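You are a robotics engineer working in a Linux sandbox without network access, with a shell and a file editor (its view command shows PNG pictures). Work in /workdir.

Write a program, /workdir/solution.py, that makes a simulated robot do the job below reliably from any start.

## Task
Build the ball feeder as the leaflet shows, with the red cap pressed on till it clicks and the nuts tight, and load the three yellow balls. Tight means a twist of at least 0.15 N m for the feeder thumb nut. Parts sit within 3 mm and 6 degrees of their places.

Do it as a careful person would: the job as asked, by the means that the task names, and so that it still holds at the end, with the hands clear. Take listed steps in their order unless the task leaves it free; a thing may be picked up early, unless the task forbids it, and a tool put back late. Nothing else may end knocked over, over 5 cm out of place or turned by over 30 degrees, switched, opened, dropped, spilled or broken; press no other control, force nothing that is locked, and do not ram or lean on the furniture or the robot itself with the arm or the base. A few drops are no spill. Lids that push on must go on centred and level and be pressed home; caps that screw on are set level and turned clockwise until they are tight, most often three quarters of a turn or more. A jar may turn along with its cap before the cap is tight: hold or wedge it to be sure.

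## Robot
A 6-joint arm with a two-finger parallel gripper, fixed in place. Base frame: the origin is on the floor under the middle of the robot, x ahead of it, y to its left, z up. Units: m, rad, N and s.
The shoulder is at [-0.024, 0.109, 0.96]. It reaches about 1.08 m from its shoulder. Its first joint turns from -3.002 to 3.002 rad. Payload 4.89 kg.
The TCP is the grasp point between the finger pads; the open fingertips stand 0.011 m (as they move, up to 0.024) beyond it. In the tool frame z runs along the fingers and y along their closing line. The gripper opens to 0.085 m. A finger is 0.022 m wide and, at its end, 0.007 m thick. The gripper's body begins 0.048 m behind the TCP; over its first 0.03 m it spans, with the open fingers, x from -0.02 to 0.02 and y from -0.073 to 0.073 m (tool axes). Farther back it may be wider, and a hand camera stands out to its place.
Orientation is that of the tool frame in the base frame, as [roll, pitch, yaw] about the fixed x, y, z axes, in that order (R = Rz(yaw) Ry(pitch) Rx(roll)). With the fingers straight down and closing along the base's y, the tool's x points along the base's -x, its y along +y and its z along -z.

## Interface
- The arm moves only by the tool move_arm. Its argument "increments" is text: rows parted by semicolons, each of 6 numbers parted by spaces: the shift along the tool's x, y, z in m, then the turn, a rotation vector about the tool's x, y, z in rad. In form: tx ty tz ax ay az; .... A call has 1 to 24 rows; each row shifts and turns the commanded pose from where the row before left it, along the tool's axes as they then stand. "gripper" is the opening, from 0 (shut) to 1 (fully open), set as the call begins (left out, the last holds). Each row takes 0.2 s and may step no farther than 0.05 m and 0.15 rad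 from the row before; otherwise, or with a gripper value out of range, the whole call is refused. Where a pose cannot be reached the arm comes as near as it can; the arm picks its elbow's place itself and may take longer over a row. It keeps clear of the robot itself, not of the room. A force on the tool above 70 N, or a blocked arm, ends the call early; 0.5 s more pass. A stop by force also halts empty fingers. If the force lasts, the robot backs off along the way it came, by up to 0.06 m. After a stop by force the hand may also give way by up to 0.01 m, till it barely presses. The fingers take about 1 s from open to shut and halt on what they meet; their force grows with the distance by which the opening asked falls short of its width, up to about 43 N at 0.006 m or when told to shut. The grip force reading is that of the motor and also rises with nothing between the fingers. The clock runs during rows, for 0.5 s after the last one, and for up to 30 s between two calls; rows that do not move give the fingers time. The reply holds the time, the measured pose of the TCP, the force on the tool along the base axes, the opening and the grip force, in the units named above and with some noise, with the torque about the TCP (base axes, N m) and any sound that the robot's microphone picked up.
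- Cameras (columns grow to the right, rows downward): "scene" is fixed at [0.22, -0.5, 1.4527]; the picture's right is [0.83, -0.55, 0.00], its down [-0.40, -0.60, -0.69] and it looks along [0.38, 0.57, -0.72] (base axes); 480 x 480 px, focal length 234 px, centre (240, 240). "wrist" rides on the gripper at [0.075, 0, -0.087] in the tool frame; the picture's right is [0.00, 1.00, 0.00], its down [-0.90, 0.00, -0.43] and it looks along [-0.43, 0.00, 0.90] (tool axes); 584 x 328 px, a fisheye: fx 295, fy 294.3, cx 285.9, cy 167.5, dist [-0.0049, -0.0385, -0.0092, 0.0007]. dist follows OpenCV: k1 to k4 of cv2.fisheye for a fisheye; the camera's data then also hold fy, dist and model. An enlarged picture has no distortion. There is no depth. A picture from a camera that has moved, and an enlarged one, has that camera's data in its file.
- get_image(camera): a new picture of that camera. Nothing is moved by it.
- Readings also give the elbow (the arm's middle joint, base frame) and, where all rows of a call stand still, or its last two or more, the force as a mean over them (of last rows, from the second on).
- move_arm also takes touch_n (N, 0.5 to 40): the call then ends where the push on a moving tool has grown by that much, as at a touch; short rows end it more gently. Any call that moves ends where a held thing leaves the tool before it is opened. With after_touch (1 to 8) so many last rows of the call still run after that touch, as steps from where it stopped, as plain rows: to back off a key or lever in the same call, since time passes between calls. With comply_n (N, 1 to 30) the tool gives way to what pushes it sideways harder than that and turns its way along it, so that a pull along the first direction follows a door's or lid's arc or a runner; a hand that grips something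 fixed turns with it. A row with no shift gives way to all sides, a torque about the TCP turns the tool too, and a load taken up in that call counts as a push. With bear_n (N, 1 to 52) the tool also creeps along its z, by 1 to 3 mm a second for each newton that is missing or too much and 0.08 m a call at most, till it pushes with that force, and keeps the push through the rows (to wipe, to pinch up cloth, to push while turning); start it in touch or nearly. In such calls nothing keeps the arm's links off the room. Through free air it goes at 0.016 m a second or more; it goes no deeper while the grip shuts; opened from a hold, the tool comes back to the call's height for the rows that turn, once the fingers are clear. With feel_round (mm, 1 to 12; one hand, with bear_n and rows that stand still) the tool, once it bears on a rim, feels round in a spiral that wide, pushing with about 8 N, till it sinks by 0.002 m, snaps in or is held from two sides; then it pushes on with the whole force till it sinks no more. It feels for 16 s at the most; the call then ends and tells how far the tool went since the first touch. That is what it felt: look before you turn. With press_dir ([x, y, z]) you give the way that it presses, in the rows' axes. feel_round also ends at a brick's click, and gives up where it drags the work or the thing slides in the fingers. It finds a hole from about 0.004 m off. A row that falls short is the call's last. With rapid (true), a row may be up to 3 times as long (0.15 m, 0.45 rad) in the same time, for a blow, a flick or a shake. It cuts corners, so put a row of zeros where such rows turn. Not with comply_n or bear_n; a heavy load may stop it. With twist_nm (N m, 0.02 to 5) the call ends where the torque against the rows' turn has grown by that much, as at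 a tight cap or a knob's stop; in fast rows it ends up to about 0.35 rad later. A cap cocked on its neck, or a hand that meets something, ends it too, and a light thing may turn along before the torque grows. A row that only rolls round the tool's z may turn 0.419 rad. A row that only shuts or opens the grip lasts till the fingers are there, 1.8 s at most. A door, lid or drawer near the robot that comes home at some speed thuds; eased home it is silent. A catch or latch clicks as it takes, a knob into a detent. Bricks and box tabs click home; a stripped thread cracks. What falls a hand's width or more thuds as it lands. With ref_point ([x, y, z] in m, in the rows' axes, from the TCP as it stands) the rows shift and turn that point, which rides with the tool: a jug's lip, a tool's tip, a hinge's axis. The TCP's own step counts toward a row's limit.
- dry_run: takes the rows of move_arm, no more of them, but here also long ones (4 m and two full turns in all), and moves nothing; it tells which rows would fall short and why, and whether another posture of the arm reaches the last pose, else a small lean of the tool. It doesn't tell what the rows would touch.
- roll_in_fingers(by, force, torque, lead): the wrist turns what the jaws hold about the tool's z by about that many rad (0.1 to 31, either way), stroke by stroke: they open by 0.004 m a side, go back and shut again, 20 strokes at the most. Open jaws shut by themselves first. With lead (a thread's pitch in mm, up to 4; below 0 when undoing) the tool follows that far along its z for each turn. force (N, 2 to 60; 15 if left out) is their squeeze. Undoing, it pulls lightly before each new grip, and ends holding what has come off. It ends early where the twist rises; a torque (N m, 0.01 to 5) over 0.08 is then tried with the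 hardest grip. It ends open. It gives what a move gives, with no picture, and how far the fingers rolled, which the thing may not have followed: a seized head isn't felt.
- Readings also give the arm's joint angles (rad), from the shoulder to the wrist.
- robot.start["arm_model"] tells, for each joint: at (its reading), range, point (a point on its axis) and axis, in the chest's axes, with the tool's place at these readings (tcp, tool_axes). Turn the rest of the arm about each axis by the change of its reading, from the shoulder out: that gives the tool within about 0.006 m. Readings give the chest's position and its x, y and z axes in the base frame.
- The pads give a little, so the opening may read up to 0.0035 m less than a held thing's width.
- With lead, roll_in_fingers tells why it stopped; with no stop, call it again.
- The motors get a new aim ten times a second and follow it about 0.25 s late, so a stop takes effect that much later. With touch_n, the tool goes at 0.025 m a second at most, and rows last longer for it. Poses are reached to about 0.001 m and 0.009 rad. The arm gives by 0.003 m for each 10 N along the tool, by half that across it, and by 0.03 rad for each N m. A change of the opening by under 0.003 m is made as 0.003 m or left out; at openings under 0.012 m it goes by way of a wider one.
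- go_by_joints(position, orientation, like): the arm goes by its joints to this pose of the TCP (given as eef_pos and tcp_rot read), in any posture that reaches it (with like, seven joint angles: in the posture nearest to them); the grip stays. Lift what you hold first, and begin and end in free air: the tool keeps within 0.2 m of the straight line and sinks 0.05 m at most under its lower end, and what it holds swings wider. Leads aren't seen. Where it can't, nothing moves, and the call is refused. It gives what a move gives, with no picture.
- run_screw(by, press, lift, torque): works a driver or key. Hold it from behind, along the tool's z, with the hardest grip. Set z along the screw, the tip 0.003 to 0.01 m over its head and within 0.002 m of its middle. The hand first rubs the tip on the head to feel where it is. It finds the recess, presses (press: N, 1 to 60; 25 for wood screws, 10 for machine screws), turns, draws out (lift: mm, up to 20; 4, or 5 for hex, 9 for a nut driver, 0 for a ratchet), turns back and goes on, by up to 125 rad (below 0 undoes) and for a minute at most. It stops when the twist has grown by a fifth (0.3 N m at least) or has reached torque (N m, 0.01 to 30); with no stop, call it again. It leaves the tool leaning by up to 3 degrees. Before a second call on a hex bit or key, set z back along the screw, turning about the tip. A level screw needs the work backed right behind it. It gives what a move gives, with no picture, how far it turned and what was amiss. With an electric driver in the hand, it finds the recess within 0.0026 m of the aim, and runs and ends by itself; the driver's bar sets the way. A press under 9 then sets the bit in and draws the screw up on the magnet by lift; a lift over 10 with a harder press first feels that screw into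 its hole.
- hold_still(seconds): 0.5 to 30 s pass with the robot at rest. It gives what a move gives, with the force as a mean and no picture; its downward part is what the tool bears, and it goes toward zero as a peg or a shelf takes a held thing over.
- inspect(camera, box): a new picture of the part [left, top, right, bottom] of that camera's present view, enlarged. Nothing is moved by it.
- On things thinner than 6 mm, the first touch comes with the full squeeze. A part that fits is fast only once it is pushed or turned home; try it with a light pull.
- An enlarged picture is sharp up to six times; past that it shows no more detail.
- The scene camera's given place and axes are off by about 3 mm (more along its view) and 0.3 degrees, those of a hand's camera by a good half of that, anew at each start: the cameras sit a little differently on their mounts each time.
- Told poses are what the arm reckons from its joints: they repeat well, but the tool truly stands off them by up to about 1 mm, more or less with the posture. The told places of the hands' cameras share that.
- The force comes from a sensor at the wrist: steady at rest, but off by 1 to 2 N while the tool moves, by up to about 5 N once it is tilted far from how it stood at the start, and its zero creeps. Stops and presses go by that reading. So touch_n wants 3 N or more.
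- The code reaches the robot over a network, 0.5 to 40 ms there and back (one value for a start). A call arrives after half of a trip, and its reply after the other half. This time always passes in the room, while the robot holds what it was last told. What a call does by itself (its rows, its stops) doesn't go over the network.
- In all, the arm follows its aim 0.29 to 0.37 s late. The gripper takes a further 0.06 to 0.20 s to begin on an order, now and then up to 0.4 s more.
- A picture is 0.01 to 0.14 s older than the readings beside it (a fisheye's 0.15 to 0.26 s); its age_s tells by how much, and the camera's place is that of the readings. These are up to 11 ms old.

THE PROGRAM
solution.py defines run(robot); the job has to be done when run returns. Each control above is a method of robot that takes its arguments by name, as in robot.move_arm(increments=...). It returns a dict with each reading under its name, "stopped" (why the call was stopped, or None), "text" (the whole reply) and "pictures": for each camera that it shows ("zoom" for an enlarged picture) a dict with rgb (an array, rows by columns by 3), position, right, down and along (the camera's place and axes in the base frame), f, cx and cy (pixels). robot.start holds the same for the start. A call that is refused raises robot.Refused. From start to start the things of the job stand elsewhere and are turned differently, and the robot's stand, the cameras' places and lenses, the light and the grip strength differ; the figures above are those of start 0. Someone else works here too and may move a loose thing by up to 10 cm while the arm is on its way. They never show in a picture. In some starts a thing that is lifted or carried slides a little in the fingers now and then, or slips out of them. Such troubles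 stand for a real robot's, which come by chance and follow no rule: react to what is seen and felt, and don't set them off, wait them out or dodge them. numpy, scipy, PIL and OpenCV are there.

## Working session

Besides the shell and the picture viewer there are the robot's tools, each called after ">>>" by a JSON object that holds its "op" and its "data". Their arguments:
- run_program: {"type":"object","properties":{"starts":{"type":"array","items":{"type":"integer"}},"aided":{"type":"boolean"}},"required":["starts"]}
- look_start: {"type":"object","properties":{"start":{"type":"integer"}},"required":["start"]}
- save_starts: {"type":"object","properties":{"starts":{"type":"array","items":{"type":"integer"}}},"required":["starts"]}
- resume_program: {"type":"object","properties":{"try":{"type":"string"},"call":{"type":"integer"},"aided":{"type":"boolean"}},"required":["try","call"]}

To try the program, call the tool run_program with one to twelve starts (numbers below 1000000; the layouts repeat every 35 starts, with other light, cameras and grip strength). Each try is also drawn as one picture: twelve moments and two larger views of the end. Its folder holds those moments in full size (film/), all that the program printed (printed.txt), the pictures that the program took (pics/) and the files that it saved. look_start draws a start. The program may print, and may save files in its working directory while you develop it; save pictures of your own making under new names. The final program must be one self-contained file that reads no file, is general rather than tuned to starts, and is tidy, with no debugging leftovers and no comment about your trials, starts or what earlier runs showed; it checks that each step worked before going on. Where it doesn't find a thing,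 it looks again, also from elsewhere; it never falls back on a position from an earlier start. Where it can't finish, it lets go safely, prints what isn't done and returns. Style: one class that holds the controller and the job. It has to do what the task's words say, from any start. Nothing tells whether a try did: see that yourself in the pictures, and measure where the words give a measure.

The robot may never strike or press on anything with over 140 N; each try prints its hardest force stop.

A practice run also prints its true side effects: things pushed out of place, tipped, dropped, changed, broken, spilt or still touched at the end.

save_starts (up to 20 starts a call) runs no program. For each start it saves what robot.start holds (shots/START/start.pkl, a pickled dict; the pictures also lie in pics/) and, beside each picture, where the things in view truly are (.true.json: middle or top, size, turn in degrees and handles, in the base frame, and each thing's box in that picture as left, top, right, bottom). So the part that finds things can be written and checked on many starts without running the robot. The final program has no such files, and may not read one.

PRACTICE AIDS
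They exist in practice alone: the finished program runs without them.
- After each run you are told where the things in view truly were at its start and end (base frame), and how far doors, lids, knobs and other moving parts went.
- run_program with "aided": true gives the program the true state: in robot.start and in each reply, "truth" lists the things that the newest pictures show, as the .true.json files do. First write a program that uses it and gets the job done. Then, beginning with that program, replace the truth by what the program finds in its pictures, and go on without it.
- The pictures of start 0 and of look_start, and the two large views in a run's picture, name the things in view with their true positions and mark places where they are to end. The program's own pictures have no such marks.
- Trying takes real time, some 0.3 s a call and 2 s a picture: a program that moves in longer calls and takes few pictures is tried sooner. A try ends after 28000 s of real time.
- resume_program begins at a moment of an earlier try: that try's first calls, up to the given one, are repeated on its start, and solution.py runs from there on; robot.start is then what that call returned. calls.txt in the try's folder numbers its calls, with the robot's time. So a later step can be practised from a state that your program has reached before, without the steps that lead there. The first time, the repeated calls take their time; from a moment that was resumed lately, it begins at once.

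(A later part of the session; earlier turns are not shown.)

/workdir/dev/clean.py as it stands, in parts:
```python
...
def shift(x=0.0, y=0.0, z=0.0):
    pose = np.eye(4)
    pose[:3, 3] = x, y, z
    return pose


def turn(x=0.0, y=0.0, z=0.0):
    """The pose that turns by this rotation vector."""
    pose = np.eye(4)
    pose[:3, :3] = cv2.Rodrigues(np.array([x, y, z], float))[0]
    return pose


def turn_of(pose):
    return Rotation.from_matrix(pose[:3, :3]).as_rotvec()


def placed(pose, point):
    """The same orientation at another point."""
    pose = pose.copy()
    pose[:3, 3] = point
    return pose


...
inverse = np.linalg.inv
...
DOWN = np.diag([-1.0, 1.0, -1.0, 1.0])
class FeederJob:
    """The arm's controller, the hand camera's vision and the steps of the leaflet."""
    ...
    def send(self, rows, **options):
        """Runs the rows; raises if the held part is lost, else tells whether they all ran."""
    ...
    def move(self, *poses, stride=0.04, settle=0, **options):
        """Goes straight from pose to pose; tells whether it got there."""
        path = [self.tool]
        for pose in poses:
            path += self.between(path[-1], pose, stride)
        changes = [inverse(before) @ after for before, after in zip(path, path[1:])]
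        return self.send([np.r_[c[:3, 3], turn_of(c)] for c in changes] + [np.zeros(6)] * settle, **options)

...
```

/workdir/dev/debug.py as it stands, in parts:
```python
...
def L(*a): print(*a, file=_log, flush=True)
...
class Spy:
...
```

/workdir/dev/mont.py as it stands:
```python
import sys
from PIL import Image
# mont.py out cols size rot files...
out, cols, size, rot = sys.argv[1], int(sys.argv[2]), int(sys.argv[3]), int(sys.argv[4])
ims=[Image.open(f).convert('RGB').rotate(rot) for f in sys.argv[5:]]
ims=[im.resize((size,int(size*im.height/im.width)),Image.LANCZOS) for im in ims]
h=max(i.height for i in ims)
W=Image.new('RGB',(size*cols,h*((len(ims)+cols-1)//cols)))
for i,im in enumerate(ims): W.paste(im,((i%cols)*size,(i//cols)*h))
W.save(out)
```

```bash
        spin = placed(inverse(seat) @ plan.target, np.zeros(3))
        self.take(thing, plan.grip)
        above = max(step.lead_in + 0.012, self.bench + 0.15 - seat[2, 3])
        self.travel(self.raised(self.seat(step) @ spin, above) @ inverse(self.held.pose))
        self.look_in_hand()
        if not self.check_base():
            raise RuntimeError('the base is no longer where it was')
        goal = self.seat(step) @ spin @ inverse(self.held.pose)
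        self.align(self.raised(goal, above))
        self.move(self.raised(goal, step.lead_in + 0.005), stride=0.005, touch_n=5)
        self.align(self.raised(goal, step.lead_in + 0.005))
        left = self.lower(self.raised(goal, max(step.drop, step.lead_in - 0.004)), 0.009)
        if left < 0.0015:
            left = self.lower(self.raised(goal, step.drop - 0.002), 0.005) - 0.002
        print('left', left)
        self.finish(step, goal)
        self.let_go()
        thing = Record(part=part, pose=self.seat(step) @ spin)
        self.aim(self.middle(thing), 0.26)
        share = self.fit([thing], [self.picture_of(thing)], [0.002, 0.002, 0.0002, 0.005, 0.005, 0.04], behind=self.built)
        print('seated', step.name, share, (inverse(self.seat(step) @ spin) @ thing.pose)[:3, 3] * 1000,
              turn_of(inverse(self.seat(step) @ spin) @ thing.pose))
        self.built.append(thing)

    def finish(self, step, goal):
        pass

    def run(self):
        self.move(self.raised(self.tool, max(0.0, self.bench + 0.35 - self.tool[2, 3])))
        self.find_base()
        for y in (-0.28, 0.0, 0.28):
            self.scan(self.middle(self.built[0]) + [0.02, y, 0], 0.6)
        for step in STEPS:
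            self.fit_part(step)


def run(robot):
    FeederJob(robot).run()
E
python - <<'E'
s=open('/workdir/src/a_head.py').read()
s=s.replace("import math\n","import itertools\nimport math\n")
s=s.replace("ANY = range","JAW_PLAY = 0.010        # by how much the open fingers clear a part\nLEANS = [0] + [s * a for a in (8, 16, 24, 35, 45, 55, 90, 125, 135, 145) for s in (1, -1)] + [180]\nANY = range")
open('/workdir/src/a_head.py','w').write(s)
E
cat > build.sh <<'E'
#!/bin/bash
cd /workdir
cat src/a_head.py src/b_arm.py src/c_vision.py src/d_world.py src/e_job.py > dev/clean.py
if [ "$1" = dev ]; then cat dev/clean.py dev/debug.py > solution.py; else cp dev/clean.py solution.py; fi
python -m py_compile solution.py && wc -l solution.py
E
chmod +x build.sh
cat > dev/debug.py <<'E'


# ---- development only
import os, sys, time, pickle, traceback
np.set_printoptions(precision=2, suppress=True, linewidth=200)
OPT = eval(open('/workdir/dev/opt.py').read())
_log = open('log.txt', 'w')
def L(*a): print(*a, file=_log, flush=True)
def P(T): return '%s %s' % (T[:3, 3] * 1000, np.degrees(turn_of(T)))
class Spy:
    def __init__(s, r): s._r = r; s.start = r.start; s.Refused = r.Refused; s.n = 0; s.truth = None
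    def __getattr__(s, name):
        f = getattr(s._r, name)
        def g(**k):
            rep = f(**k); s.n += 1
            if 'truth' in rep and rep['truth']: s.truth = rep['truth']
            if 'eef_pos' in rep:
                o = {a: b for a, b in k.items() if a != 'increments'}
                extra = rep['text'] if name not in ('move_arm', 'hold_still') or 'ound' in rep['text'] or 'feel_round' in k else ''
                L('   #%d t%.0f %s %s n=%d p=%s F=%s M=%s w=%.1f g=%.0f %s %s' % (s.n, rep['t'], name[:4], o or '', k.get('increments', '').count(';') + 1, np.array(rep['eef_pos']) * 1000, rep['force'], rep['ft_torque'], rep['opening'] * 1000, rep['gripper_force'], rep['stopped'] or '', extra.replace('\n', ' | ')))
            return rep
        return g
def overlay(J, v, things, behind=(), text=True):
    im = v.rgb.copy()
    for t in things:
        m = J.match_edges(v, [t], 2, [o for o in list(behind) if o is not t])
        if m is None: continue
        for (u, w), ok in zip(J.project(v, m.points), m.weight * (abs(m.offset) < 1.3)):
            cv2.circle(im, (int(u * 16), int(w * 16)), 11, (0, 255, 0) if ok > .5 else (255, 0, 255), -1, cv2.LINE_AA, 4)
        if text and hasattr(t, 'score'):
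            u, w = J.project(v, J.middle(t)); cv2.putText(im, '%s %.2f' % (t.part.name[:6], t.score), (int(u) - 40, int(w) - 14), 0, .4, (255, 255, 255), 1, cv2.LINE_AA)
    return im
def save(J, v, tag, im):
    cv2.putText(im, '%d %s' % (v.n, tag), (5, 18), 0, .6, (255, 255, 0), 2, cv2.LINE_AA); cv2.imwrite('d%03d_%s.jpg' % (v.n, tag.replace(' ', '_')), im[..., ::-1])
def wrap(name):
    def deco(fn):
        old = getattr(FeederJob, name)
        setattr(FeederJob, name, lambda self, *a, **k: fn(self, old, *a, **k))
    return deco
def plain(x):
    if isinstance(x, Record): return {k: (v.name if k == 'part' else plain(v)) for k, v in vars(x).items() if k not in ('view', 'rivals')}
    if isinstance(x, list): return [plain(v) for v in x]
    return x
def rich(J, x):
    if isinstance(x, dict): return Record(**{k: (J.parts[v] if k == 'part' else rich(J, v)) for k, v in x.items()}, view=None)
    if isinstance(x, list): return [rich(J, v) for v in x]
    return x
KEYS = ('mount', 'bench', 'wood', 'built', 'loose', 'clutter', 'held', 'eye')
def state(J): return {k: plain(getattr(J, k)) for k in KEYS}
@wrap('view_of')
def _(J, old, pic):
    v = old(J, pic); v.rgb = pic['rgb']; v.n = J.robot.n; J.lastview = v
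    pickle.dump({**state(J), 'tool': J.tool, 'opening': J.opening, 'pic': {k: b for k, b in pic.items() if k != 'rgb'}, 'png': cv2.imencode('.png', pic['rgb'])[1]}, open('v%03d.pkl' % v.n, 'wb'))
    return v
@wrap('fit')
def _(J, old, things, views, *a, **k):
    before = things[0].pose; r = old(J, things, views, *a, **k); who = sys._getframe(2).f_code.co_name
    if who in ('take', 'check_base', 'measure_base', 'fit_part', 'confirm'):
        L('  fit', who, things[0].part.name, 'view', views[-1].n, 'share %.2f' % r, 'moved', (things[0].pose - before)[:3, 3] * 1000, np.degrees(turn_of(things[0].pose @ inverse(before))), ('mount ' + P(J.mount)) if k.get('calibrate') else '')
        save(J, views[-1], who + ' ' + things[0].part.name, overlay(J, views[-1], things, list(things) + list(k.get('behind', ())), False))
    return r
@wrap('scan')
def _(J, old, *a, **k):
    t0 = time.process_time(); v = old(J, *a, **k); T = [t for t in J.loose if t.view is v]
    L('  scan', v.n, '%.1fs' % (time.process_time() - t0), ', '.join('%s %.2f' % (t.part.name, t.score) for t in T)); im = overlay(J, v, T)
    for c, (u, w) in zip(J.clutter, J.project(v, np.c_[J.clutter[:, :2], np.full(len(J.clutter), J.bench)])):
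        if abs(u) < 900 and abs(w) < 900: cv2.circle(im, (int(u), int(w)), 2, (255, 0, 0) if c[2] > .1 else (0, 255, 255), -1)
    save(J, v, 'scan', im); return v
@wrap('triangulate')
def _(J, old, t, a, b):
    r = old(J, t, a, b); L('  tri', t.part.name, r, 'view', b.n, 'mid', J.middle(t) * 1000, 'foot %.1f' % (1000 * (apply(t.pose, t.part.skin)[:, 2].min() - J.bench)), 'tilt %.1f' % math.degrees(tilt_of(t.pose)), 'share %.2f ex %.2f' % (J.fit([t], [a, b], [1e-5] * 6, (2,)), J.explained(b, t)))
    save(J, b, 'tri ' + t.part.name, overlay(J, b, [t], text=False)); return r
@wrap('look_in_hand')
def _(J, old, *a, **k):
    b = J.held.pose; r = old(J, *a, **k); t = J.held_thing(); v = J.lastview; c = t.part.centre
    L('  inhand', t.part.name, 'view', v.n, 'share %.2f ex %.2f' % (J.fit([t], [v], [1e-5] * 6, (2,)), J.explained(v, t)), 'moved', (apply(J.held.pose, c) - apply(b, c)) * 1000, np.degrees(turn_of(J.held.pose @ inverse(b))))
    save(J, v, 'hand ' + t.part.name, overlay(J, v, [t], text=False)); return r
@wrap('plan')
def _(J, old, t, *a, **k):
    t0 = time.process_time(); r = old(J, t, *a, **k)
    L('  plan', t.part.name, '%.1fs' % (time.process_time() - t0), r and 'cost %.2f lean %.0f take %s put %s' % (r.cost, math.degrees(r.grip.lean), np.degrees(J.coordinates(r.grip.pose @ r.grip.tool)[3:]), np.degrees(J.coordinates(r.target @ r.grip.tool)[3:])))
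    return r
@wrap('fit_part')
def _(J, old, step):
    k = len(J.built) - 1
    if k >= OPT.get('stop', 99): raise KeyboardInterrupt
    L('STEP', k, step.name, 'after call', J.robot.n, 'wall %.0f' % (time.time() - T0)); pickle.dump(state(J), open('state_%d.pkl' % J.robot.n, 'wb'))
    try: return old(J, step)
    except RuntimeError as e: L('MISHAP', e); raise
T0 = time.time()
def run(robot):
    J = FeederJob(Spy(robot))
    try:
        if OPT.get('resume'):
            for k, v in pickle.load(open(OPT['resume'], 'rb')).items(): setattr(J, k, rich(J, v))
            J.robot.n = int(OPT['resume'].split('_')[-1][:-4])
            if OPT.get('script'): exec(open(OPT['script']).read(), globals(), {'J': J, 'robot': J.robot})
            else: J.build()
        else: J.run()
    except KeyboardInterrupt: pass
    except Exception: L(traceback.format_exc()); print(traceback.format_exc()[-700:])
    L('END calls', J.robot.n, 'wall %.0f' % (time.time() - T0))
E
echo "dict(stop=7)" > dev/opt.py; ./build.sh dev
python - <<'E'
exec(open('/workdir/dev/clean.py').read())
import pickle
class R: start=pickle.load(open('/workdir/shots/0/start.pkl','rb'))
J=FeederJob(R); print(J.wrist(J.tool), J.shoulder, J.eye, R.start['joint angles'])
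print(J.wrist(turn(z=1.0)@placed(J.tool,turn(z=-1.0)[:3,:3]@J.tool[:3,3]))[:2], J.coordinates(J.tool))
E
```

```text
1209 solution.py
(0.65807358122037, 0.656481012537558, [array([0.30420023, 0.35735658, 1.23809996]), array([0.22508305, 0.2961972 , 1.23806379]), array([0.30660851, 0.19073398, 1.23806379])]) [6.0e-02 1.0e-04 9.6e-01] [[-2.12311641e-04 -9.02033077e-01 -4.31666866e-01  7.39997469e-02]
 [ 9.99998550e-01  5.37976896e-04 -1.61602463e-03  2.69713337e-04]
 [ 1.68993447e-03 -4.31666583e-01  9.02031654e-01 -8.74998555e-02]
 [ 0.00000000e+00  0.00000000e+00  0.00000000e+00  1.00000000e+00]] [0.656, -0.126, 0.0, 2.07, 1.946, 1.571, 0.656]
(0.6580215415872495, -0.3435711677028417) [3.04200000e-01 3.57500000e-01 9.96100000e-01 5.92652838e-04
 9.43891468e-07 1.59265359e-03]
```

>>> {"op": "run_program", "data": {"starts": [0]}}

```text
start 0: the program ran to its end; ended at 412 s after 295 calls; force stops 0; side effects: none; picture: runs/012_start0/film.png
truly, at the start (base frame, m): feeder base middle [0.605, 0.154, 0.809], turned -96.0 degrees; gear motor middle [0.678, 0.539, 0.801], turned -78.0 degrees; ball chute middle [0.491, -0.094, 0.764], turned 94.0 degrees; lower deck middle [0.508, 0.365, 0.757], turned -90.0 degrees; pocket disc middle [0.47, 0.55, 0.757], turned 149.0 degrees; top deck middle [0.688, 0.364, 0.756], turned -90.0 degrees; long spacer middle [0.686, 0.0, 0.779], turned -90.0 degrees; short spacer middle [0.498, -0.012, 0.769], turned 150.0 degrees; feeder ball middle [0.51, -0.24, 0.768], turned -90.0 degrees; long spacer middle [0.686, -0.05, 0.779], turned -90.0 degrees; short spacer middle [0.471, 0.047, 0.747], turned -164.0 degrees; feeder ball middle [0.584, -0.24, 0.768], turned -90.0 degrees; long spacer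 middle [0.686, -0.1, 0.779], turned -90.0 degrees; short spacer middle [0.551, -0.029, 0.769], turned 43.0 degrees; feeder ball middle [0.718, -0.253, 0.768], turned 44.0 degrees; feeder tube middle [0.683, -0.168, 0.788], turned -90.0 degrees
truly, at the end (base frame, m): feeder base middle [0.605, 0.154, 0.809], turned -96.0 degrees; gear motor middle [0.605, 0.153, 0.805], turned -96.0 degrees; ball chute middle [0.552, 0.159, 0.768], turned -96.0 degrees; lower deck middle [0.606, 0.162, 0.823], turned -96.0 degrees; pocket disc middle [0.605, 0.153, 0.842], turned 173.0 degrees; top deck middle [0.688, 0.364, 0.756], turned -90.0 degrees; short spacer middle [0.498, -0.012, 0.769], turned 150.0 degrees; feeder ball middle [0.51, -0.24, 0.768], turned -90.0 degrees; long spacer middle [0.537, 0.123, 0.783], turned -91.0 degrees; short spacer middle [0.471, 0.047, 0.747], turned -164.0 degrees; feeder ball middle [0.584, -0.24, 0.768], turned -90.0 degrees; long spacer middle [0.665, 0.111, 0.783], turned -18.0 degrees; short spacer middle [0.551, -0.029, 0.769], turned 43.0 degrees; feeder ball middle [0.718, -0.253, 0.768], turned 44.0 degrees; feeder tube middle [0.683, -0.168, 0.788], turned -90.0 degrees; loading collar middle [0.593, -0.172, 0.761], turned -90.0 degrees
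left 0.00018836421871049232
seated chute 0.8818273544311523 [0.15 0.36 0.03] [ 0.   -0.   -0.01]
left 0.00022639776585242806
seated motor 0.6860754489898682 [ 0.09 -0.12  0.06] [-0.    0.   -0.01]
left 0.10633190791879787
seated long spacer 0.9249509572982788 [-0.31  0.5  -0.05] [ 0.   -0.    0.01]
left 0.10695999813740487
seated long spacer 0.9309840202331543 [ 0.26 -0.16 -0.05] [-0. -0.  0.]
left 0.024430986820380363
seated long spacer 0.9492974877357483 [-0.   -0.23 -0.03] [-0. -0.  0.]
left 0.051574467171589866
seated lower deck 0.7724874019622803 [ 0.13  1.06 -0.01] [-0. -0.  0.]
left -0.0004055444047138517
seated pocket disc 0.8642146587371826 [-0.6  -0.73 -0.23] [ 0.  0. -0.]
```

```bash
cd /workdir/runs/012_start0 && grep -v "^   #" log.txt | cut -c1-230; awk '/STEP 2/,/STEP 3/' log.txt | grep "^   #" | cut -c1-220; ls *.jpg | tr '\n' ' '
```

```text
  fit measure_base base view 7 share 0.92 moved [-0.47 -0.05 -1.01] [ 0.07 -0.02  0.01] 
  fit measure_base base view 10 share 0.84 moved [-0.35 -1.98 -3.73] [-0.05  0.07 -0.13] mount [-1.77 -1.64  3.51] [ 0.04 -0.05  0.09]
  fit measure_base base view 13 share 0.82 moved [ 2.4   1.2  -0.19] [-0.12 -0.1  -0.03] mount [ 0.61 -0.07  4.38] [-0.05 -0.22  0.07]
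  fit measure_base base view 16 share 0.83 moved [-0.1  -0.02 -0.6 ] [-0.01  0.01  0.17] mount [ 0.46 -0.31  4.98] [-0.03 -0.16 -0.08]
  fit measure_base base view 20 share 0.83 moved [-0.08  0.07 -0.12] [0.03 0.01 0.02] mount [ 0.53 -0.53  5.17] [-0.05 -0.14 -0.1 ]
  scan 23 3.8s cap 3.81, long spacer 3.73, long spacer 3.72, ball 3.66, short spacer 3.63, short spacer 3.60, ball 3.57, collar 3.55, ball 3.55, chute 3.41, nut 3.38, long spacer 3.22, nut 3.21, ball ring 3.17, ball ring 3.11, nut
  scan 26 6.9s cap 3.65, long spacer 3.65, long spacer 3.39, short spacer 3.30, ball ring 3.18, nut 2.66, nut 2.66, nut 2.56, nut 2.48, top deck 2.48, long spacer 2.46, short spacer 2.38, motor 2.34
  scan 29 6.3s motor 3.68, lower deck 3.61, top deck 3.58, pocket disc 2.69, motor 2.36
STEP 0 chute after call 29 wall 78
  scan 32 2.2s cap 3.90, short spacer 3.70, short spacer 3.66, chute 3.57, nut 3.51, short spacer 3.32, collar 3.29, nut 3.25, long spacer 2.50, nut 2.36
  tri chute True view 35 mid [492.32 -94.18 764.39] foot 8.4 tilt 1.0 share 0.74 ex 0.81
  plan chute 0.1s cost 0.54 lean 0 take [  -0.06   -1.05 -175.43] put [-0.1  -0.1  -5.56]
  fit take chute view 38 share 0.59 moved [-0.08  0.13 -0.1 ] [ 0.   -0.01 -0.1 ] 
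  inhand chute view 50 share 0.74 ex 0.69 moved [-2.49 -0.4   0.8 ] [ 0.16 -0.05 -0.  ]
  fit check_base base view 51 share 0.82 moved [-0.13  0.35  0.09] [-0.   -0.    0.06] 
  fit fit_part chute view 70 share 0.88 moved [ 0.35 -0.19  0.03] [-0.05 -0.04 -0.29] 
STEP 1 motor after call 70 wall 171
  scan 73 1.0s motor 3.57
  tri motor True view 76 mid [679.05 538.67 788.65] foot 9.4 tilt 0.0 share 0.69 ex 0.91
  plan motor 0.1s cost 0.21 lean 0 take [-0.   -0.   11.79] put [-0.1 -0.1 -5.5]
  fit take motor view 79 share 0.58 moved [-0.03  0.34 -0.  ] [-0.03  0.01  0.29] 
  inhand motor view 90 share 0.75 ex 0.47 moved [ 0.11 -0.09  1.1 ] [-0.11 -0.62 -0.53]
  fit check_base base view 91 share 0.84 moved [-0.03 -0.33 -0.07] [-0.    0.   -0.08] 
  fit fit_part motor view 109 share 0.69 moved [ 0.08 -0.13  0.06] [-0.    0.05 -0.48] 
STEP 2 long spacer after call 109 wall 249
  scan 112 1.2s collar 3.78, long spacer 3.67, long spacer 3.65, long spacer 3.61, nut 3.40, tube 3.24, tube 2.41
  tri long spacer True view 115 mid [ 687.09 -100.83  778.41] foot 8.0 tilt 0.0 share 0.87 ex 0.85
  plan long spacer 1.4s cost 0.67 lean -8 take [ -7.72  -2.11 -74.73] put [-0.88 -8.06 -5.58]
  fit take long spacer view 118 share 0.77 moved [ 0.16  0.55 -0.04] [-0.01 -0.03  0.29] 
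  inhand long spacer view 127 share 0.84 ex 0.50 moved [-0.75 -0.83  0.68] [ 0.53 -0.4  -0.47]
  fit check_base base view 128 share 0.85 moved [ 0.12 -0.27 -0.06] [-0.   -0.    0.04] 
  fit fit_part long spacer view 145 share 0.92 moved [-0.26  0.53 -0.05] [-0.01 -0.17  0.78] 
STEP 3 long spacer after call 145 wall 325
  scan 148 1.4s long spacer 3.70, long spacer 3.64, nut 3.27
  tri long spacer True view 151 mid [687.03  -0.39 779.02] foot 8.7 tilt 0.0 share 0.85 ex 0.87
  plan long spacer 1.4s cost 0.67 lean -8 take [-0.82 -7.96 -5.89] put [ 1.21 -7.99  9.46]
  fit take long spacer view 154 share 0.61 moved [-0.21  0.5  -0.03] [ 0.02 -0.02  0.4 ] 
  inhand long spacer view 165 share 0.83 ex 0.54 moved [-0.28  0.16  1.04] [ 0.57 -0.22 -0.56]
  fit check_base base view 166 share 0.83 moved [0.26 0.4  0.08] [-0.    0.   -0.02] 
  fit fit_part long spacer view 183 share 0.93 moved [ 0.29 -0.12 -0.05] [-0.01 -0.16  0.03] 
STEP 4 long spacer after call 183 wall 401
  scan 186 1.1s cap 3.84, long spacer 3.46, nut 3.45, ball ring 2.75, nut 2.49
  tri long spacer True view 189 mid [687.29 -50.5  778.14] foot 7.8 tilt 0.0 share 0.79 ex 0.85
  plan long spacer 1.2s cost 0.58 lean -8 take [-0.71 -7.97 -5.09] put [-0.88 -8.06 -5.56]
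  fit take long spacer view 192 share 0.66 moved [ 0.12  0.31 -0.04] [ 0.01 -0.02  0.72] 
  inhand long spacer view 200 share 0.79 ex 0.67 moved [-0.45  0.34  0.23] [ 0.21 -0.4  -0.08]
  fit check_base base view 201 share 0.87 moved [-0.57  0.13 -0.  ] [-0.    0.   -0.13] 
  fit fit_part long spacer view 218 share 0.95 moved [-0.03 -0.23 -0.03] [-0.03 -0.12  0.22] 
STEP 5 lower deck after call 218 wall 478
  scan 221 2.3s lower deck 3.69
  tri lower deck True view 224 mid [509.   356.13 756.58] foot 7.9 tilt 0.0 share 0.90 ex 0.83
  plan lower deck 0.4s cost 0.20 lean 0 take [-0.   -0.   15.01] put [-0.11 -0.1   9.31]
  fit take lower deck view 227 share 0.87 moved [-0.48  0.42  0.04] [-0.01 -0.01 -0.07] 
  inhand lower deck view 238 share 0.85 ex 0.34 moved [ 0.21  0.16 -0.06] [ 0.16 -0.05  0.11]
  fit check_base base view 239 share 0.85 moved [-0.34  0.01 -0.05] [0.  0.  0.1] 
  fit fit_part lower deck view 256 share 0.77 moved [ 1.04 -0.23 -0.  ] [-0.07  0.04  0.  ] 
STEP 6 pocket disc after call 256 wall 549
  scan 259 1.0s pocket disc 3.45
  tri pocket disc True view 262 mid [471.4  549.03 756.68] foot 8.5 tilt 0.0 share 0.84 ex 0.78
  plan pocket disc 0.4s cost 0.24 lean 0 take [-0.   -0.   14.29] put [-0.11 -0.1  38.92]
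  fit take pocket disc view 265 share 0.92 moved [-0.41  0.7  -0.15] [-0.   -0.02  0.04] 
  inhand pocket disc view 276 share 0.93 ex 0.43 moved [ 0.07 -1.37  0.39] [0.02 0.06 0.06]
  fit check_base base view 277 share 0.86 moved [ 0.09  0.01 -0.05] [-0.   -0.   -0.02] 
  fit fit_part pocket disc view 295 share 0.86 moved [ 0.66 -0.67 -0.23] [-0.11  0.03 -0.26] 
END calls 295 wall 645
   #110 t177 move  n=1 p=[623.  151.  958.2] F=[0.2, -0.1, 0.2] M=[0.0, 0.02, 0.01] w=85.1 g=0  
   #111 t179 move {'gripper': 1.0} n=10 p=[ 675.2  -99.8 1062.1] F=[0.1, 0.7, 0.3] M=[-0.1, 0.03, -0.01] w=85.1 g=0  
   #113 t181 move  n=1 p=[ 675.2  -99.8 1062.1] F=[0.2, 0.4, 0.3] M=[-0.05, 0.04, 0.0] w=85.1 g=0  
   #114 t183 move {'gripper': 1.0} n=7 p=[711.9 -18.4 931.3] F=[0.3, -0.4, -0.1] M=[0.04, -0.02, -0.04] w=85.1 g=0  
   #116 t186 move  n=1 p=[711.9 -18.5 931.3] F=[0.3, -0.3, 0.0] M=[0.04, 0.0, -0.05] w=85.1 g=0  
   #117 t189 move {'gripper': 0.29411764705882354} n=16 p=[685.5 -95.9 848.8] F=[0.4, 0.1, 0.7] M=[-0.02, 0.04, -0.02] w=24.8 g=0  
   #119 t190 move  n=2 p=[685.7 -95.4 848.9] F=[0.2, 0.1, 0.6] M=[-0.01, 0.01, -0.01] w=24.8 g=0  
   #120 t192 move  n=2 p=[685.7 -94.9 849. ] F=[0.1, 0.0, 0.6] M=[0.01, 0.0, -0.01] w=24.8 g=0  
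   #121 t193 move {'touch_n': 4} n=4 p=[686.  -96.6 836.1] F=[0.0, 0.2, 0.4] M=[-0.01, 0.0, 0.01] w=24.8 g=0  
   #122 t195 move {'touch_n': 4} n=7 p=[686.2 -98.6 823.9] F=[0.0, -0.2, 0.3] M=[0.02, 0.01, 0.0] w=24.8 g=0  
   #123 t197 move {'gripper': 0.0} n=2 p=[686.1 -98.6 823.9] F=[0.3, 0.1, 0.4] M=[-0.03, 0.05, 0.0] w=14.4 g=43  
   #124 t198 move  n=6 p=[686.4 -98.4 848.8] F=[0.7, 0.1, 0.3] M=[-0.02, 0.1, -0.03] w=14.4 g=43  
   #125 t200 move  n=5 p=[685.9 -98.2 966.6] F=[0.4, 0.0, 0.0] M=[0.0, 0.03, -0.02] w=14.4 g=43  
   #126 t203 move  n=13 p=[664.2 109.8 965.4] F=[0.4, 0.0, 0.2] M=[-0.02, 0.06, -0.01] w=14.4 g=42  
   #129 t204 move  n=2 p=[664.  109.8 967. ] F=[0.4, 0.4, 0.6] M=[-0.07, 0.06, -0.01] w=14.4 g=43  
   #130 t206 move  n=2 p=[663.2 110.1 967.2] F=[0.3, 0.2, 0.4] M=[-0.05, 0.04, 0.0] w=14.4 g=43  
   #131 t206 move  n=2 p=[664.7 110.6 967. ] F=[0.1, 0.2, 0.7] M=[-0.05, 0.01, -0.01] w=14.4 g=43  
   #132 t208 move  n=2 p=[663.9 109.6 966.2] F=[0.3, 0.5, 0.7] M=[-0.1, 0.05, -0.02] w=14.4 g=43  
   #133 t209 move {'touch_n': 5} n=2 p=[664.4 110.7 960.8] F=[0.3, 0.4, 0.8] M=[-0.07, 0.05, 0.0] w=14.4 g=43  
   #134 t210 move  n=2 p=[663.8 109.9 959.7] F=[0.4, 0.3, 0.3] M=[-0.05, 0.05, 0.0] w=14.4 g=43  
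   #135 t211 move  n=2 p=[663.7 110.  959.7] F=[0.5, 0.5, 0.4] M=[-0.07, 0.07, 0.01] w=14.4 g=43  
   #136 t212 move  n=2 p=[663.8 110.1 959.7] F=[0.4, 0.7, 0.3] M=[-0.1, 0.06, 0.0] w=14.4 g=43  
   #137 t213 move  n=2 p=[663.6 111.3 959.7] F=[0.0, 0.3, 0.2] M=[-0.06, -0.04, -0.01] w=14.4 g=44  
   #138 t215 move {'touch_n': 5} n=8 p=[663.8 109.7 950.8] F=[0.8, 0.5, 0.5] M=[-0.1, 0.12, 0.01] w=14.4 g=43  
   #139 t216 move {'touch_n': 5} n=23 p=[664.2 109.5 942.2] F=[0.3, 1.2, 1.4] M=[-0.08, -0.02, -0.02] w=14.4 g=43 stopped in row 4: the force on the tool changed by as much as was asked; the commanded pose now lies on th
   #140 t217 hold {'seconds': 0.6} n=1 p=[664.2 109.5 942.2] F=[0.5, 1.1, 0.7] M=[-0.1, 0.01, -0.02] w=14.4 g=43  
   #141 t218 move {'gripper': 0.29411764705882354} n=2 p=[664.2 109.5 942.2] F=[0.4, 0.6, 0.6] M=[-0.11, 0.05, -0.02] w=25.3 g=0  
   #142 t220 move  n=4 p=[660.4 109.1 966.6] F=[0.5, 0.4, 0.0] M=[-0.09, 0.05, -0.02] w=25.3 g=0  
   #143 t221 move  n=1 p=[660.4 109.1 966.4] F=[0.3, 0.4, 0.0] M=[-0.09, 0.03, 0.0] w=25.3 g=0  
   #144 t222 move {'gripper': 1.0} n=4 p=[684.1 108.  948.8] F=[-0.2, 0.7, 0.2] M=[-0.11, -0.02, 0.01] w=84.8 g=0  
d007_measure_base_base.jpg d010_measure_base_base.jpg d013_measure_base_base.jpg d016_measure_base_base.jpg d020_measure_base_base.jpg d023_scan.jpg d026_scan.jpg d029_scan.jpg d032_scan.jpg d035_tri_chute.jpg d038_take_chute.jpg d050_hand_chute.jpg d051_check_base_base.jpg d070_fit_part_chute.jpg d073_scan.jpg d076_tri_motor.jpg d079_take_motor.jpg d090_hand_motor.jpg d091_check_base_base.jpg d109_fit_part_motor.jpg d112_scan.jpg d115_tri_long_spacer.jpg d118_take_long_spacer.jpg d127_hand_long_spacer.jpg d128_check_base_base.jpg d145_fit_part_long_spacer.jpg d148_scan.jpg d151_tri_long_spacer.jpg d154_take_long_spacer.jpg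 d165_hand_long_spacer.jpg d166_check_base_base.jpg d183_fit_part_long_spacer.jpg d186_scan.jpg d189_tri_long_spacer.jpg d192_take_long_spacer.jpg d200_hand_long_spacer.jpg d201_check_base_base.jpg d218_fit_part_long_spacer.jpg d221_scan.jpg d224_tri_lower_deck.jpg d227_take_lower_deck.jpg d238_hand_lower_deck.jpg d239_check_base_base.jpg d256_fit_part_lower_deck.jpg d259_scan.jpg d262_tri_pocket_disc.jpg d265_take_pocket_disc.jpg d276_hand_pocket_disc.jpg d277_check_base_base.jpg d295_fit_part_pocket_disc.jpg 
```

View /workdir/runs/012_start0/film.png

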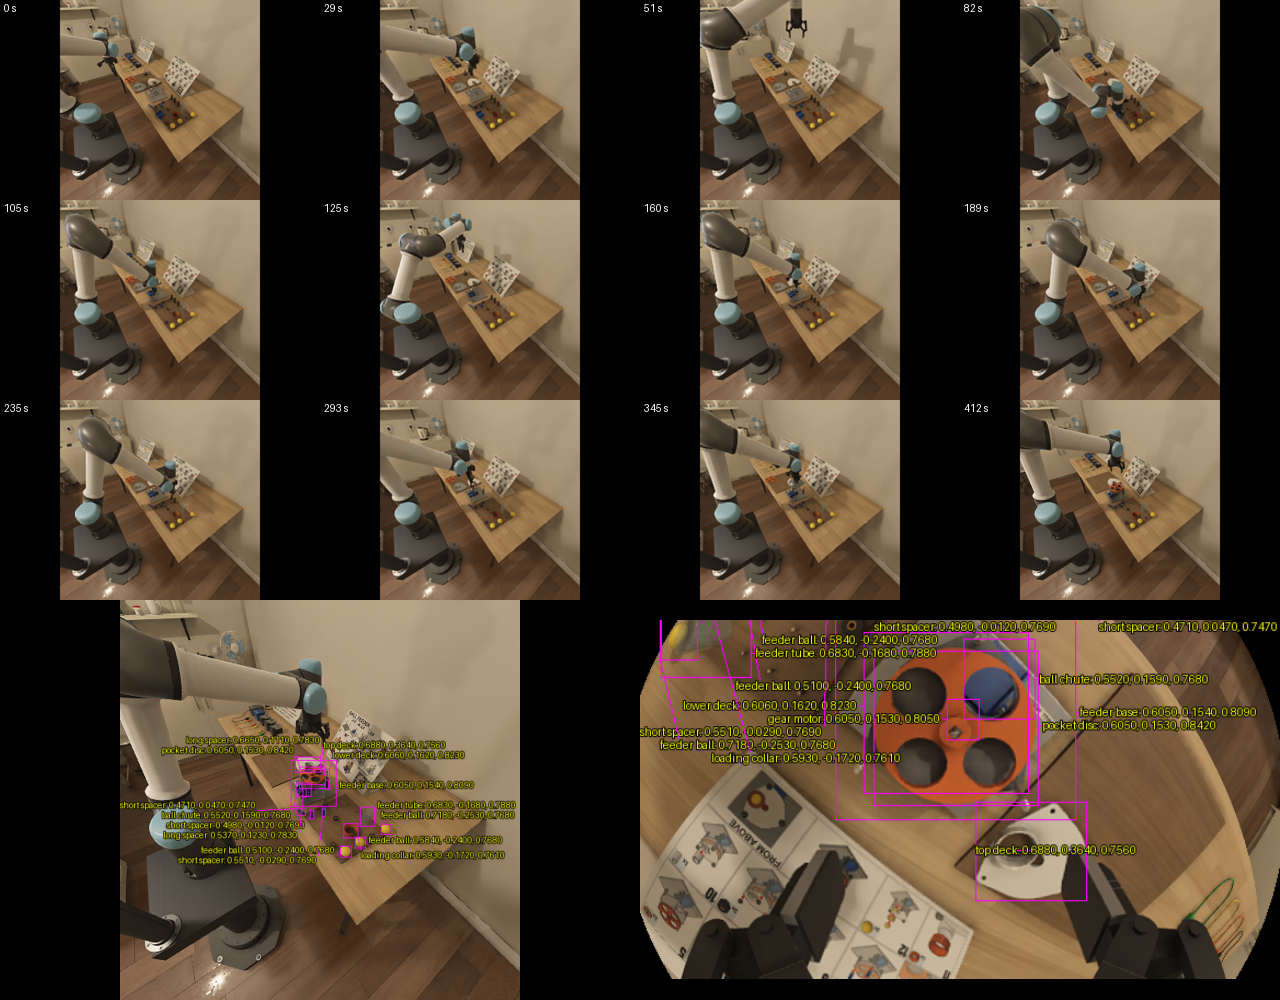

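```bash
cd /workdir/runs/012_start0 && grep -E "STEP|stopped" -A1 log.txt | grep -v "^--" | cut -c1-330 | grep -v "n=1 p"; awk '/STEP 6/,/END/' log.txt | grep "^   #" | tail -16| cut -c1-150; python ../../dev/mont.py /tmp/a.png 4 440 0 d023* d026* d029* d050* d090* d127* d238* d239* d276* d277* d256* d079*
```

```text
STEP 0 chute after call 29 wall 78
   #64 t114 move {'touch_n': 5} n=5 p=[570.3 157.2 788.7] F=[-0.2, 0.1, 1.0] M=[0.0, -0.01, 0.02] w=49.9 g=42 stopped in row 5: the force on the tool changed by as much as was asked; the commanded pose now lies on the row's line, as far along as the tool got 
STEP 1 motor after call 70 wall 171
   #103 t169 move {'touch_n': 5} n=3 p=[607.9 153.3 839.4] F=[0.1, 0.3, -2.2] M=[-0.06, 0.04, 0.02] w=8.0 g=43 stopped in row 3: the force on the tool changed by as much as was asked; the commanded pose now lies on the row's line, as far along as the tool got 
STEP 2 long spacer after call 109 wall 249
   #139 t216 move {'touch_n': 5} n=23 p=[664.2 109.5 942.2] F=[0.3, 1.2, 1.4] M=[-0.08, -0.02, -0.02] w=14.4 g=43 stopped in row 4: the force on the tool changed by as much as was asked; the commanded pose now lies on the row's line, as far along as the tool got 
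STEP 3 long spacer after call 145 wall 325
   #177 t261 move {'touch_n': 5} n=23 p=[612.3 226.2 942.5] F=[0.2, 0.7, 0.8] M=[-0.06, 0.02, 0.01] w=14.7 g=43 stopped in row 4: the force on the tool changed by as much as was asked; the commanded pose now lies on the row's line, as far along as the tool got 
STEP 4 long spacer after call 183 wall 401
   #212 t308 move {'touch_n': 5} n=23 p=[536.8 123.5 859.6] F=[1.7, 0.3, -0.5] M=[-0.06, 0.02, -0.01] w=14.7 g=43 stopped in row 21: the force on the tool changed by as much as was asked; the commanded pose now lies on the row's line, as far along as the tool got 
STEP 5 lower deck after call 218 wall 478
   #250 t355 move {'touch_n': 5} n=12 p=[605.5 153.6 897.1] F=[0.3, 0.5, -0.7] M=[-0.08, 0.04, 0.01] w=23.2 g=43 stopped in row 4: the force on the tool changed by as much as was asked; the commanded pose now lies on the row's line, as far along as the tool got 
STEP 6 pocket disc after call 256 wall 549
   #289 t406 move {'touch_n': 5} n=5 p=[605.4 154.1 867. ] F=[0.7, 0.9, 1.0] M=[-0.05, 0.06, 0.02] w=24.0 g=43 stopped in row 5: the force on the tool changed by as much as was asked; the commanded pose now lies on the row's line, as far along as the tool got 
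   #279 t392 move  n=2 p=[605.  153.9 924.6] F=[0.2, 0.1, -0.4] M=[-0.01, 0.02, 0.02] w=24.0 g=43  
   #280 t393 move  n=2 p=[605.1 153.9 924.3] F=[0.3, 0.1, -0.4] M=[0.0, 0.06, 0.04] w=24.0 g=43  
   #281 t394 move  n=2 p=[605.5 154.6 924.1] F=[-0.2, 0.3, -0.2] M=[-0.05, -0.03, 0.0] w=24.0 g=43  
   #282 t396 move {'touch_n': 5} n=6 p=[604.8 153.9 898.5] F=[0.4, 0.4, -0.4] M=[-0.06, 0.06, 0.01] w=24.0 g=43  
   #283 t397 move  n=2 p=[604.9 154.  898.2] F=[0.4, 0.3, -0.3] M=[-0.04, 0.04, 0.05] w=24.0 g=43  
   #284 t398 move  n=2 p=[605.6 154.7 898.2] F=[0.6, 0.3, -0.3] M=[-0.07, 0.08, 0.02] w=24.0 g=43  
   #285 t399 move  n=2 p=[605.2 154.1 898.7] F=[0.2, 0.2, -0.4] M=[-0.02, 0.02, 0.02] w=24.0 g=43  
   #286 t400 move  n=2 p=[605.2 154.1 898.5] F=[0.2, 0.3, -0.5] M=[-0.05, 0.03, 0.02] w=24.0 g=43  
   #287 t402 move {'touch_n': 5} n=8 p=[604.5 154.2 889.4] F=[0.6, 0.2, -0.2] M=[-0.01, 0.08, 0.02] w=24.0 g=43  
   #288 t404 move {'touch_n': 5} n=4 p=[605.3 153.8 870.3] F=[0.1, 0.3, -0.1] M=[-0.04, 0.02, 0.0] w=24.0 g=42  
   #289 t406 move {'touch_n': 5} n=5 p=[605.4 154.1 867. ] F=[0.7, 0.9, 1.0] M=[-0.05, 0.06, 0.02] w=24.0 g=43 stopped in row 5: the force on the tool
   #290 t407 hold {'seconds': 0.6} n=1 p=[605.4 154.1 867. ] F=[0.6, 0.7, 0.5] M=[-0.05, 0.08, 0.01] w=24.0 g=43  
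   #291 t408 move {'gripper': 0.4} n=2 p=[605.4 154.1 867. ] F=[0.5, 0.6, 0.6] M=[-0.08, 0.07, 0.01] w=33.9 g=0  
   #292 t409 move  n=3 p=[604.7 154.7 888.9] F=[0.1, 0.3, -0.3] M=[-0.04, 0.02, -0.01] w=33.9 g=0  
   #293 t410 move  n=1 p=[604.8 154.6 888.9] F=[0.3, 0.3, -0.3] M=[-0.04, 0.05, 0.0] w=33.9 g=0  
   #294 t412 move {'gripper': 1.0} n=7 p=[ 619.9  163.4 1007.7] F=[0.6, 0.2, -0.1] M=[-0.04, 0.09, -0.02] w=85.1 g=0  
```

View /tmp/a.png

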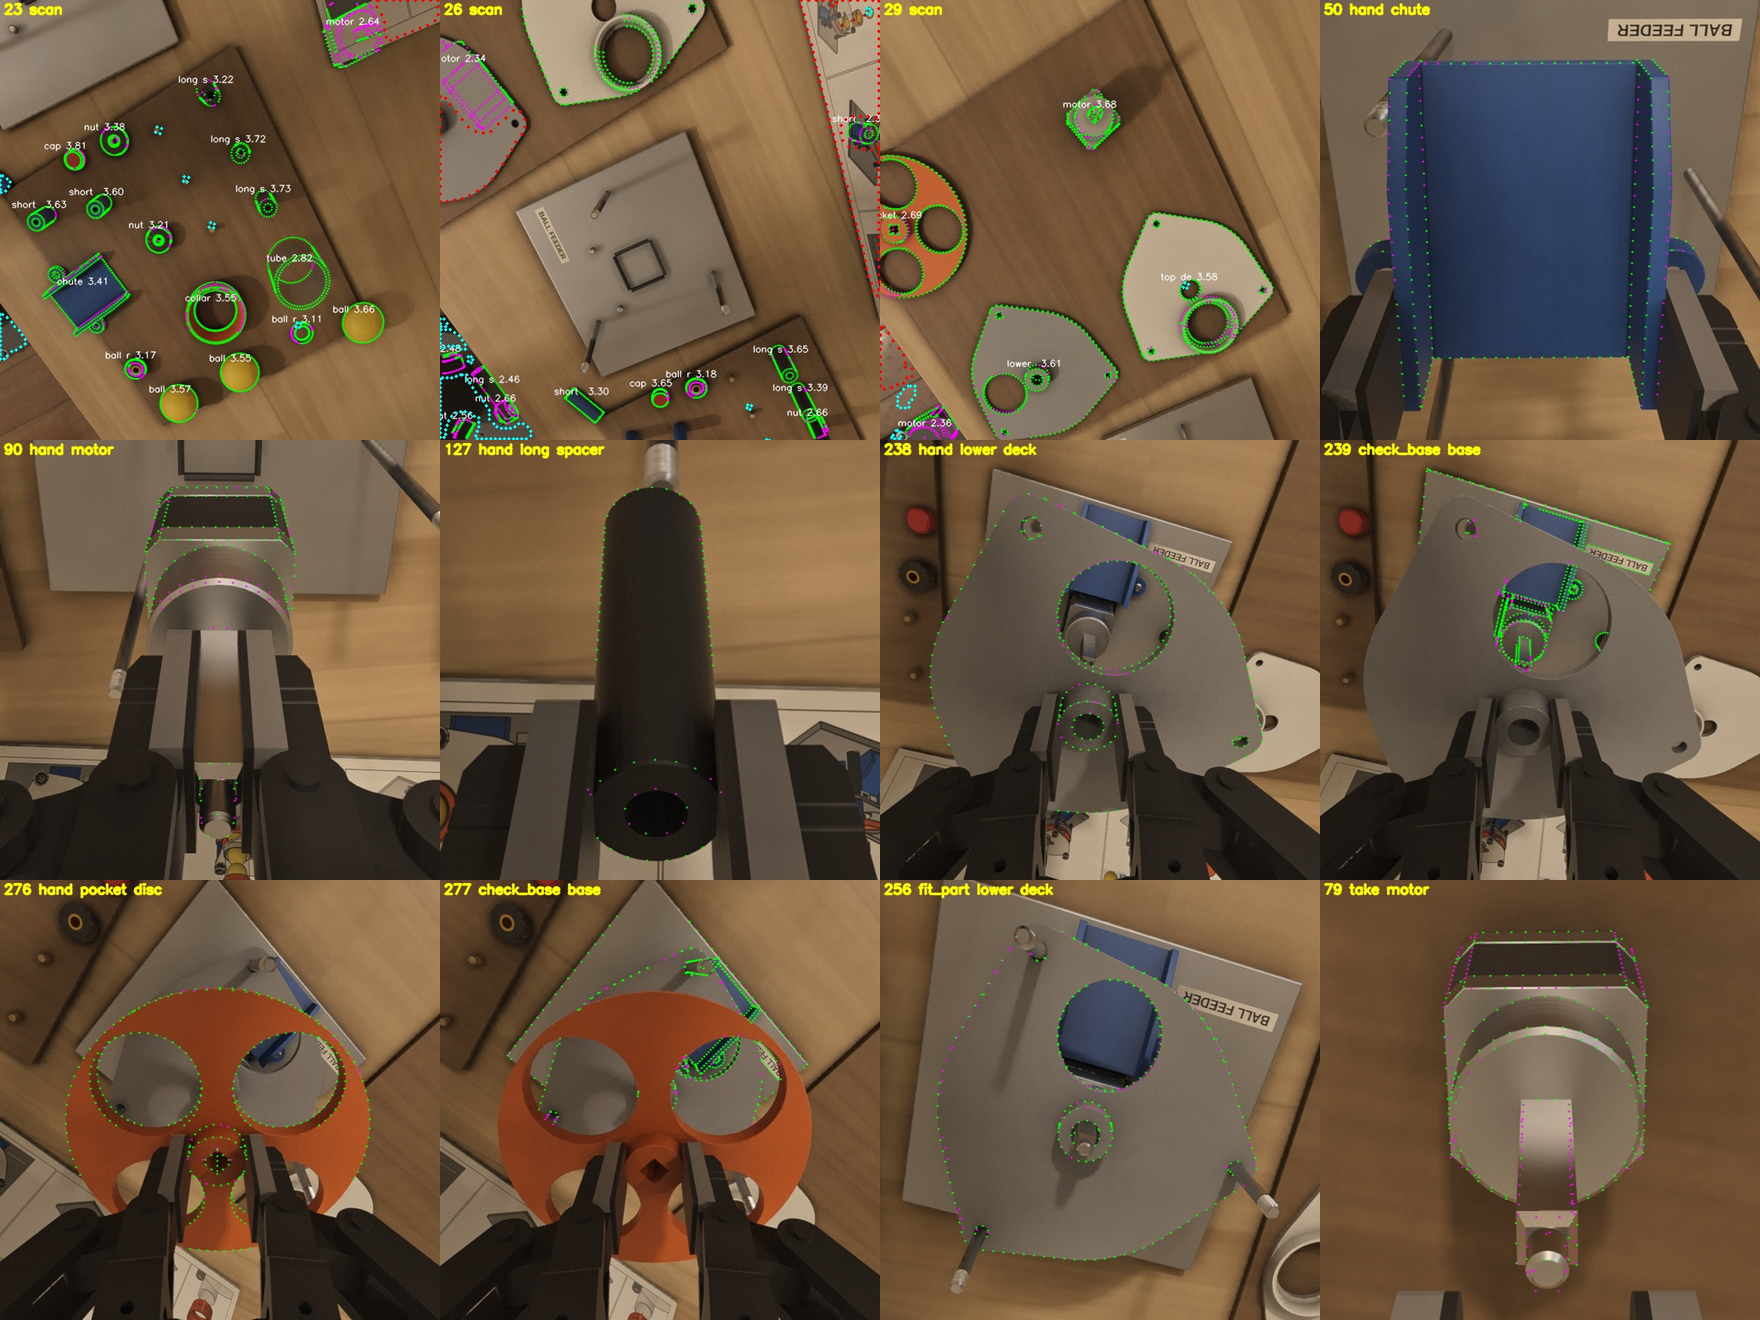

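```bash
cd /workdir && cat > /tmp/exp1.py <<'E'
def exp(J):
    base=shift(0.66,0.11,0.99)@DOWN
    J.move(base,settle=2)
    cmd=[base]
    def st(d,r=(0,0,0),n=1,still=0,tag=''):
        d=np.array(d)*1e-3; r=np.array(r)*1e-3
        row=np.r_[DOWN[:3,:3].T@d,DOWN[:3,:3].T@r]/n
        J.send([row]*n+[np.zeros(6)]*still)
        cmd[0]=placed(turn(*r)@cmd[0],cmd[0][:3,3]+d)
        L('E',tag,'cmd',(cmd[0]-base)[:3,3]*1000,'err',(J.tool-cmd[0])[:3,3]*1000,'rot',turn_of(J.tool@inverse(cmd[0]))*1000)
    for k in range(3): st((0,0,0),tag='still')
    for ax in (0,1):
        for s in (1,-1):
            for k in range(6): d=[0,0,0]; d[ax]=.3*s; st(d,tag='xy'[ax]+str(s))
    for k in range(5): st((0,0,-5),n=4,tag='down slow')
    for k in range(3): st((0,0,-15),n=3,tag='down')
    for k in range(2): st((0,0,15),n=3,tag='up')
    for s in (1,-1):
        for k in range(5): st((0,0,0),(0,0,2*s),tag='yaw')
    for k in range(4): st((0,0,-3),n=3,tag='down')
    for s in (1,-1):
        for k in range(4): st((0,.3*s,-2),n=2,tag='down y')
    for s in (1,-1):
        for k in range(4): st((.3*s,0,-2),n=2,tag='down x')
def run(robot):
    exp(FeederJob(Spy(robot)))
E
cat dev/clean.py dev/debug.py /tmp/exp1.py > solution.py
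```

```text
(no output)
```

>>> {"op": "run_program", "data": {"starts": [0]}}

```text
start 0: the program ran to its end; ended at 68 s after 68 calls; force stops 0; side effects: none; picture: runs/013_start0/film.png
truly, at the start (base frame, m): feeder base middle [0.605, 0.154, 0.809], turned -96.0 degrees; gear motor middle [0.678, 0.539, 0.801], turned -78.0 degrees; ball chute middle [0.491, -0.094, 0.764], turned 94.0 degrees; lower deck middle [0.508, 0.365, 0.757], turned -90.0 degrees; pocket disc middle [0.47, 0.55, 0.757], turned 149.0 degrees; top deck middle [0.688, 0.364, 0.756], turned -90.0 degrees; long spacer middle [0.686, 0.0, 0.779], turned -90.0 degrees; short spacer middle [0.498, -0.012, 0.769], turned 150.0 degrees; feeder ball middle [0.51, -0.24, 0.768], turned -90.0 degrees; long spacer middle [0.686, -0.05, 0.779], turned -90.0 degrees; short spacer middle [0.471, 0.047, 0.747], turned -164.0 degrees; feeder ball middle [0.584, -0.24, 0.768], turned -90.0 degrees; long spacer middle [0.686, -0.1, 0.779], turned -90.0 degrees; short spacer middle [0.551, -0.029, 0.769], turned 43.0 degrees; feeder ball middle [0.718, -0.253, 0.768], turned 44.0 degrees; feeder tube middle [0.683, -0.168, 0.788], turned -90.0 degrees
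truly, at the end (base frame, m): feeder base middle [0.605, 0.154, 0.809], turned -96.0 degrees; gear motor middle [0.678, 0.539, 0.801], turned -78.0 degrees; ball chute middle [0.491, -0.094, 0.764], turned 94.0 degrees; lower deck middle [0.508, 0.365, 0.757], turned -90.0 degrees; pocket disc middle [0.47, 0.55, 0.757], turned 149.0 degrees; top deck middle [0.688, 0.364, 0.756], turned -90.0 degrees; long spacer middle [0.686, 0.0, 0.779], turned -90.0 degrees; short spacer middle [0.498, -0.012, 0.769], turned 150.0 degrees; feeder ball middle [0.51, -0.24, 0.768], turned -90.0 degrees; long spacer middle [0.686, -0.05, 0.779], turned -90.0 degrees; short spacer middle [0.471, 0.047, 0.747], turned -164.0 degrees; feeder ball middle [0.584, -0.24, 0.768], turned -90.0 degrees; long spacer middle [0.686, -0.1, 0.779], turned -90.0 degrees; short spacer middle [0.551, -0.029, 0.769], turned 43.0 degrees; feeder ball middle [0.718, -0.253, 0.768], turned 44.0 degrees; feeder tube middle [0.683, -0.168, 0.788], turned -90.0 degrees
```

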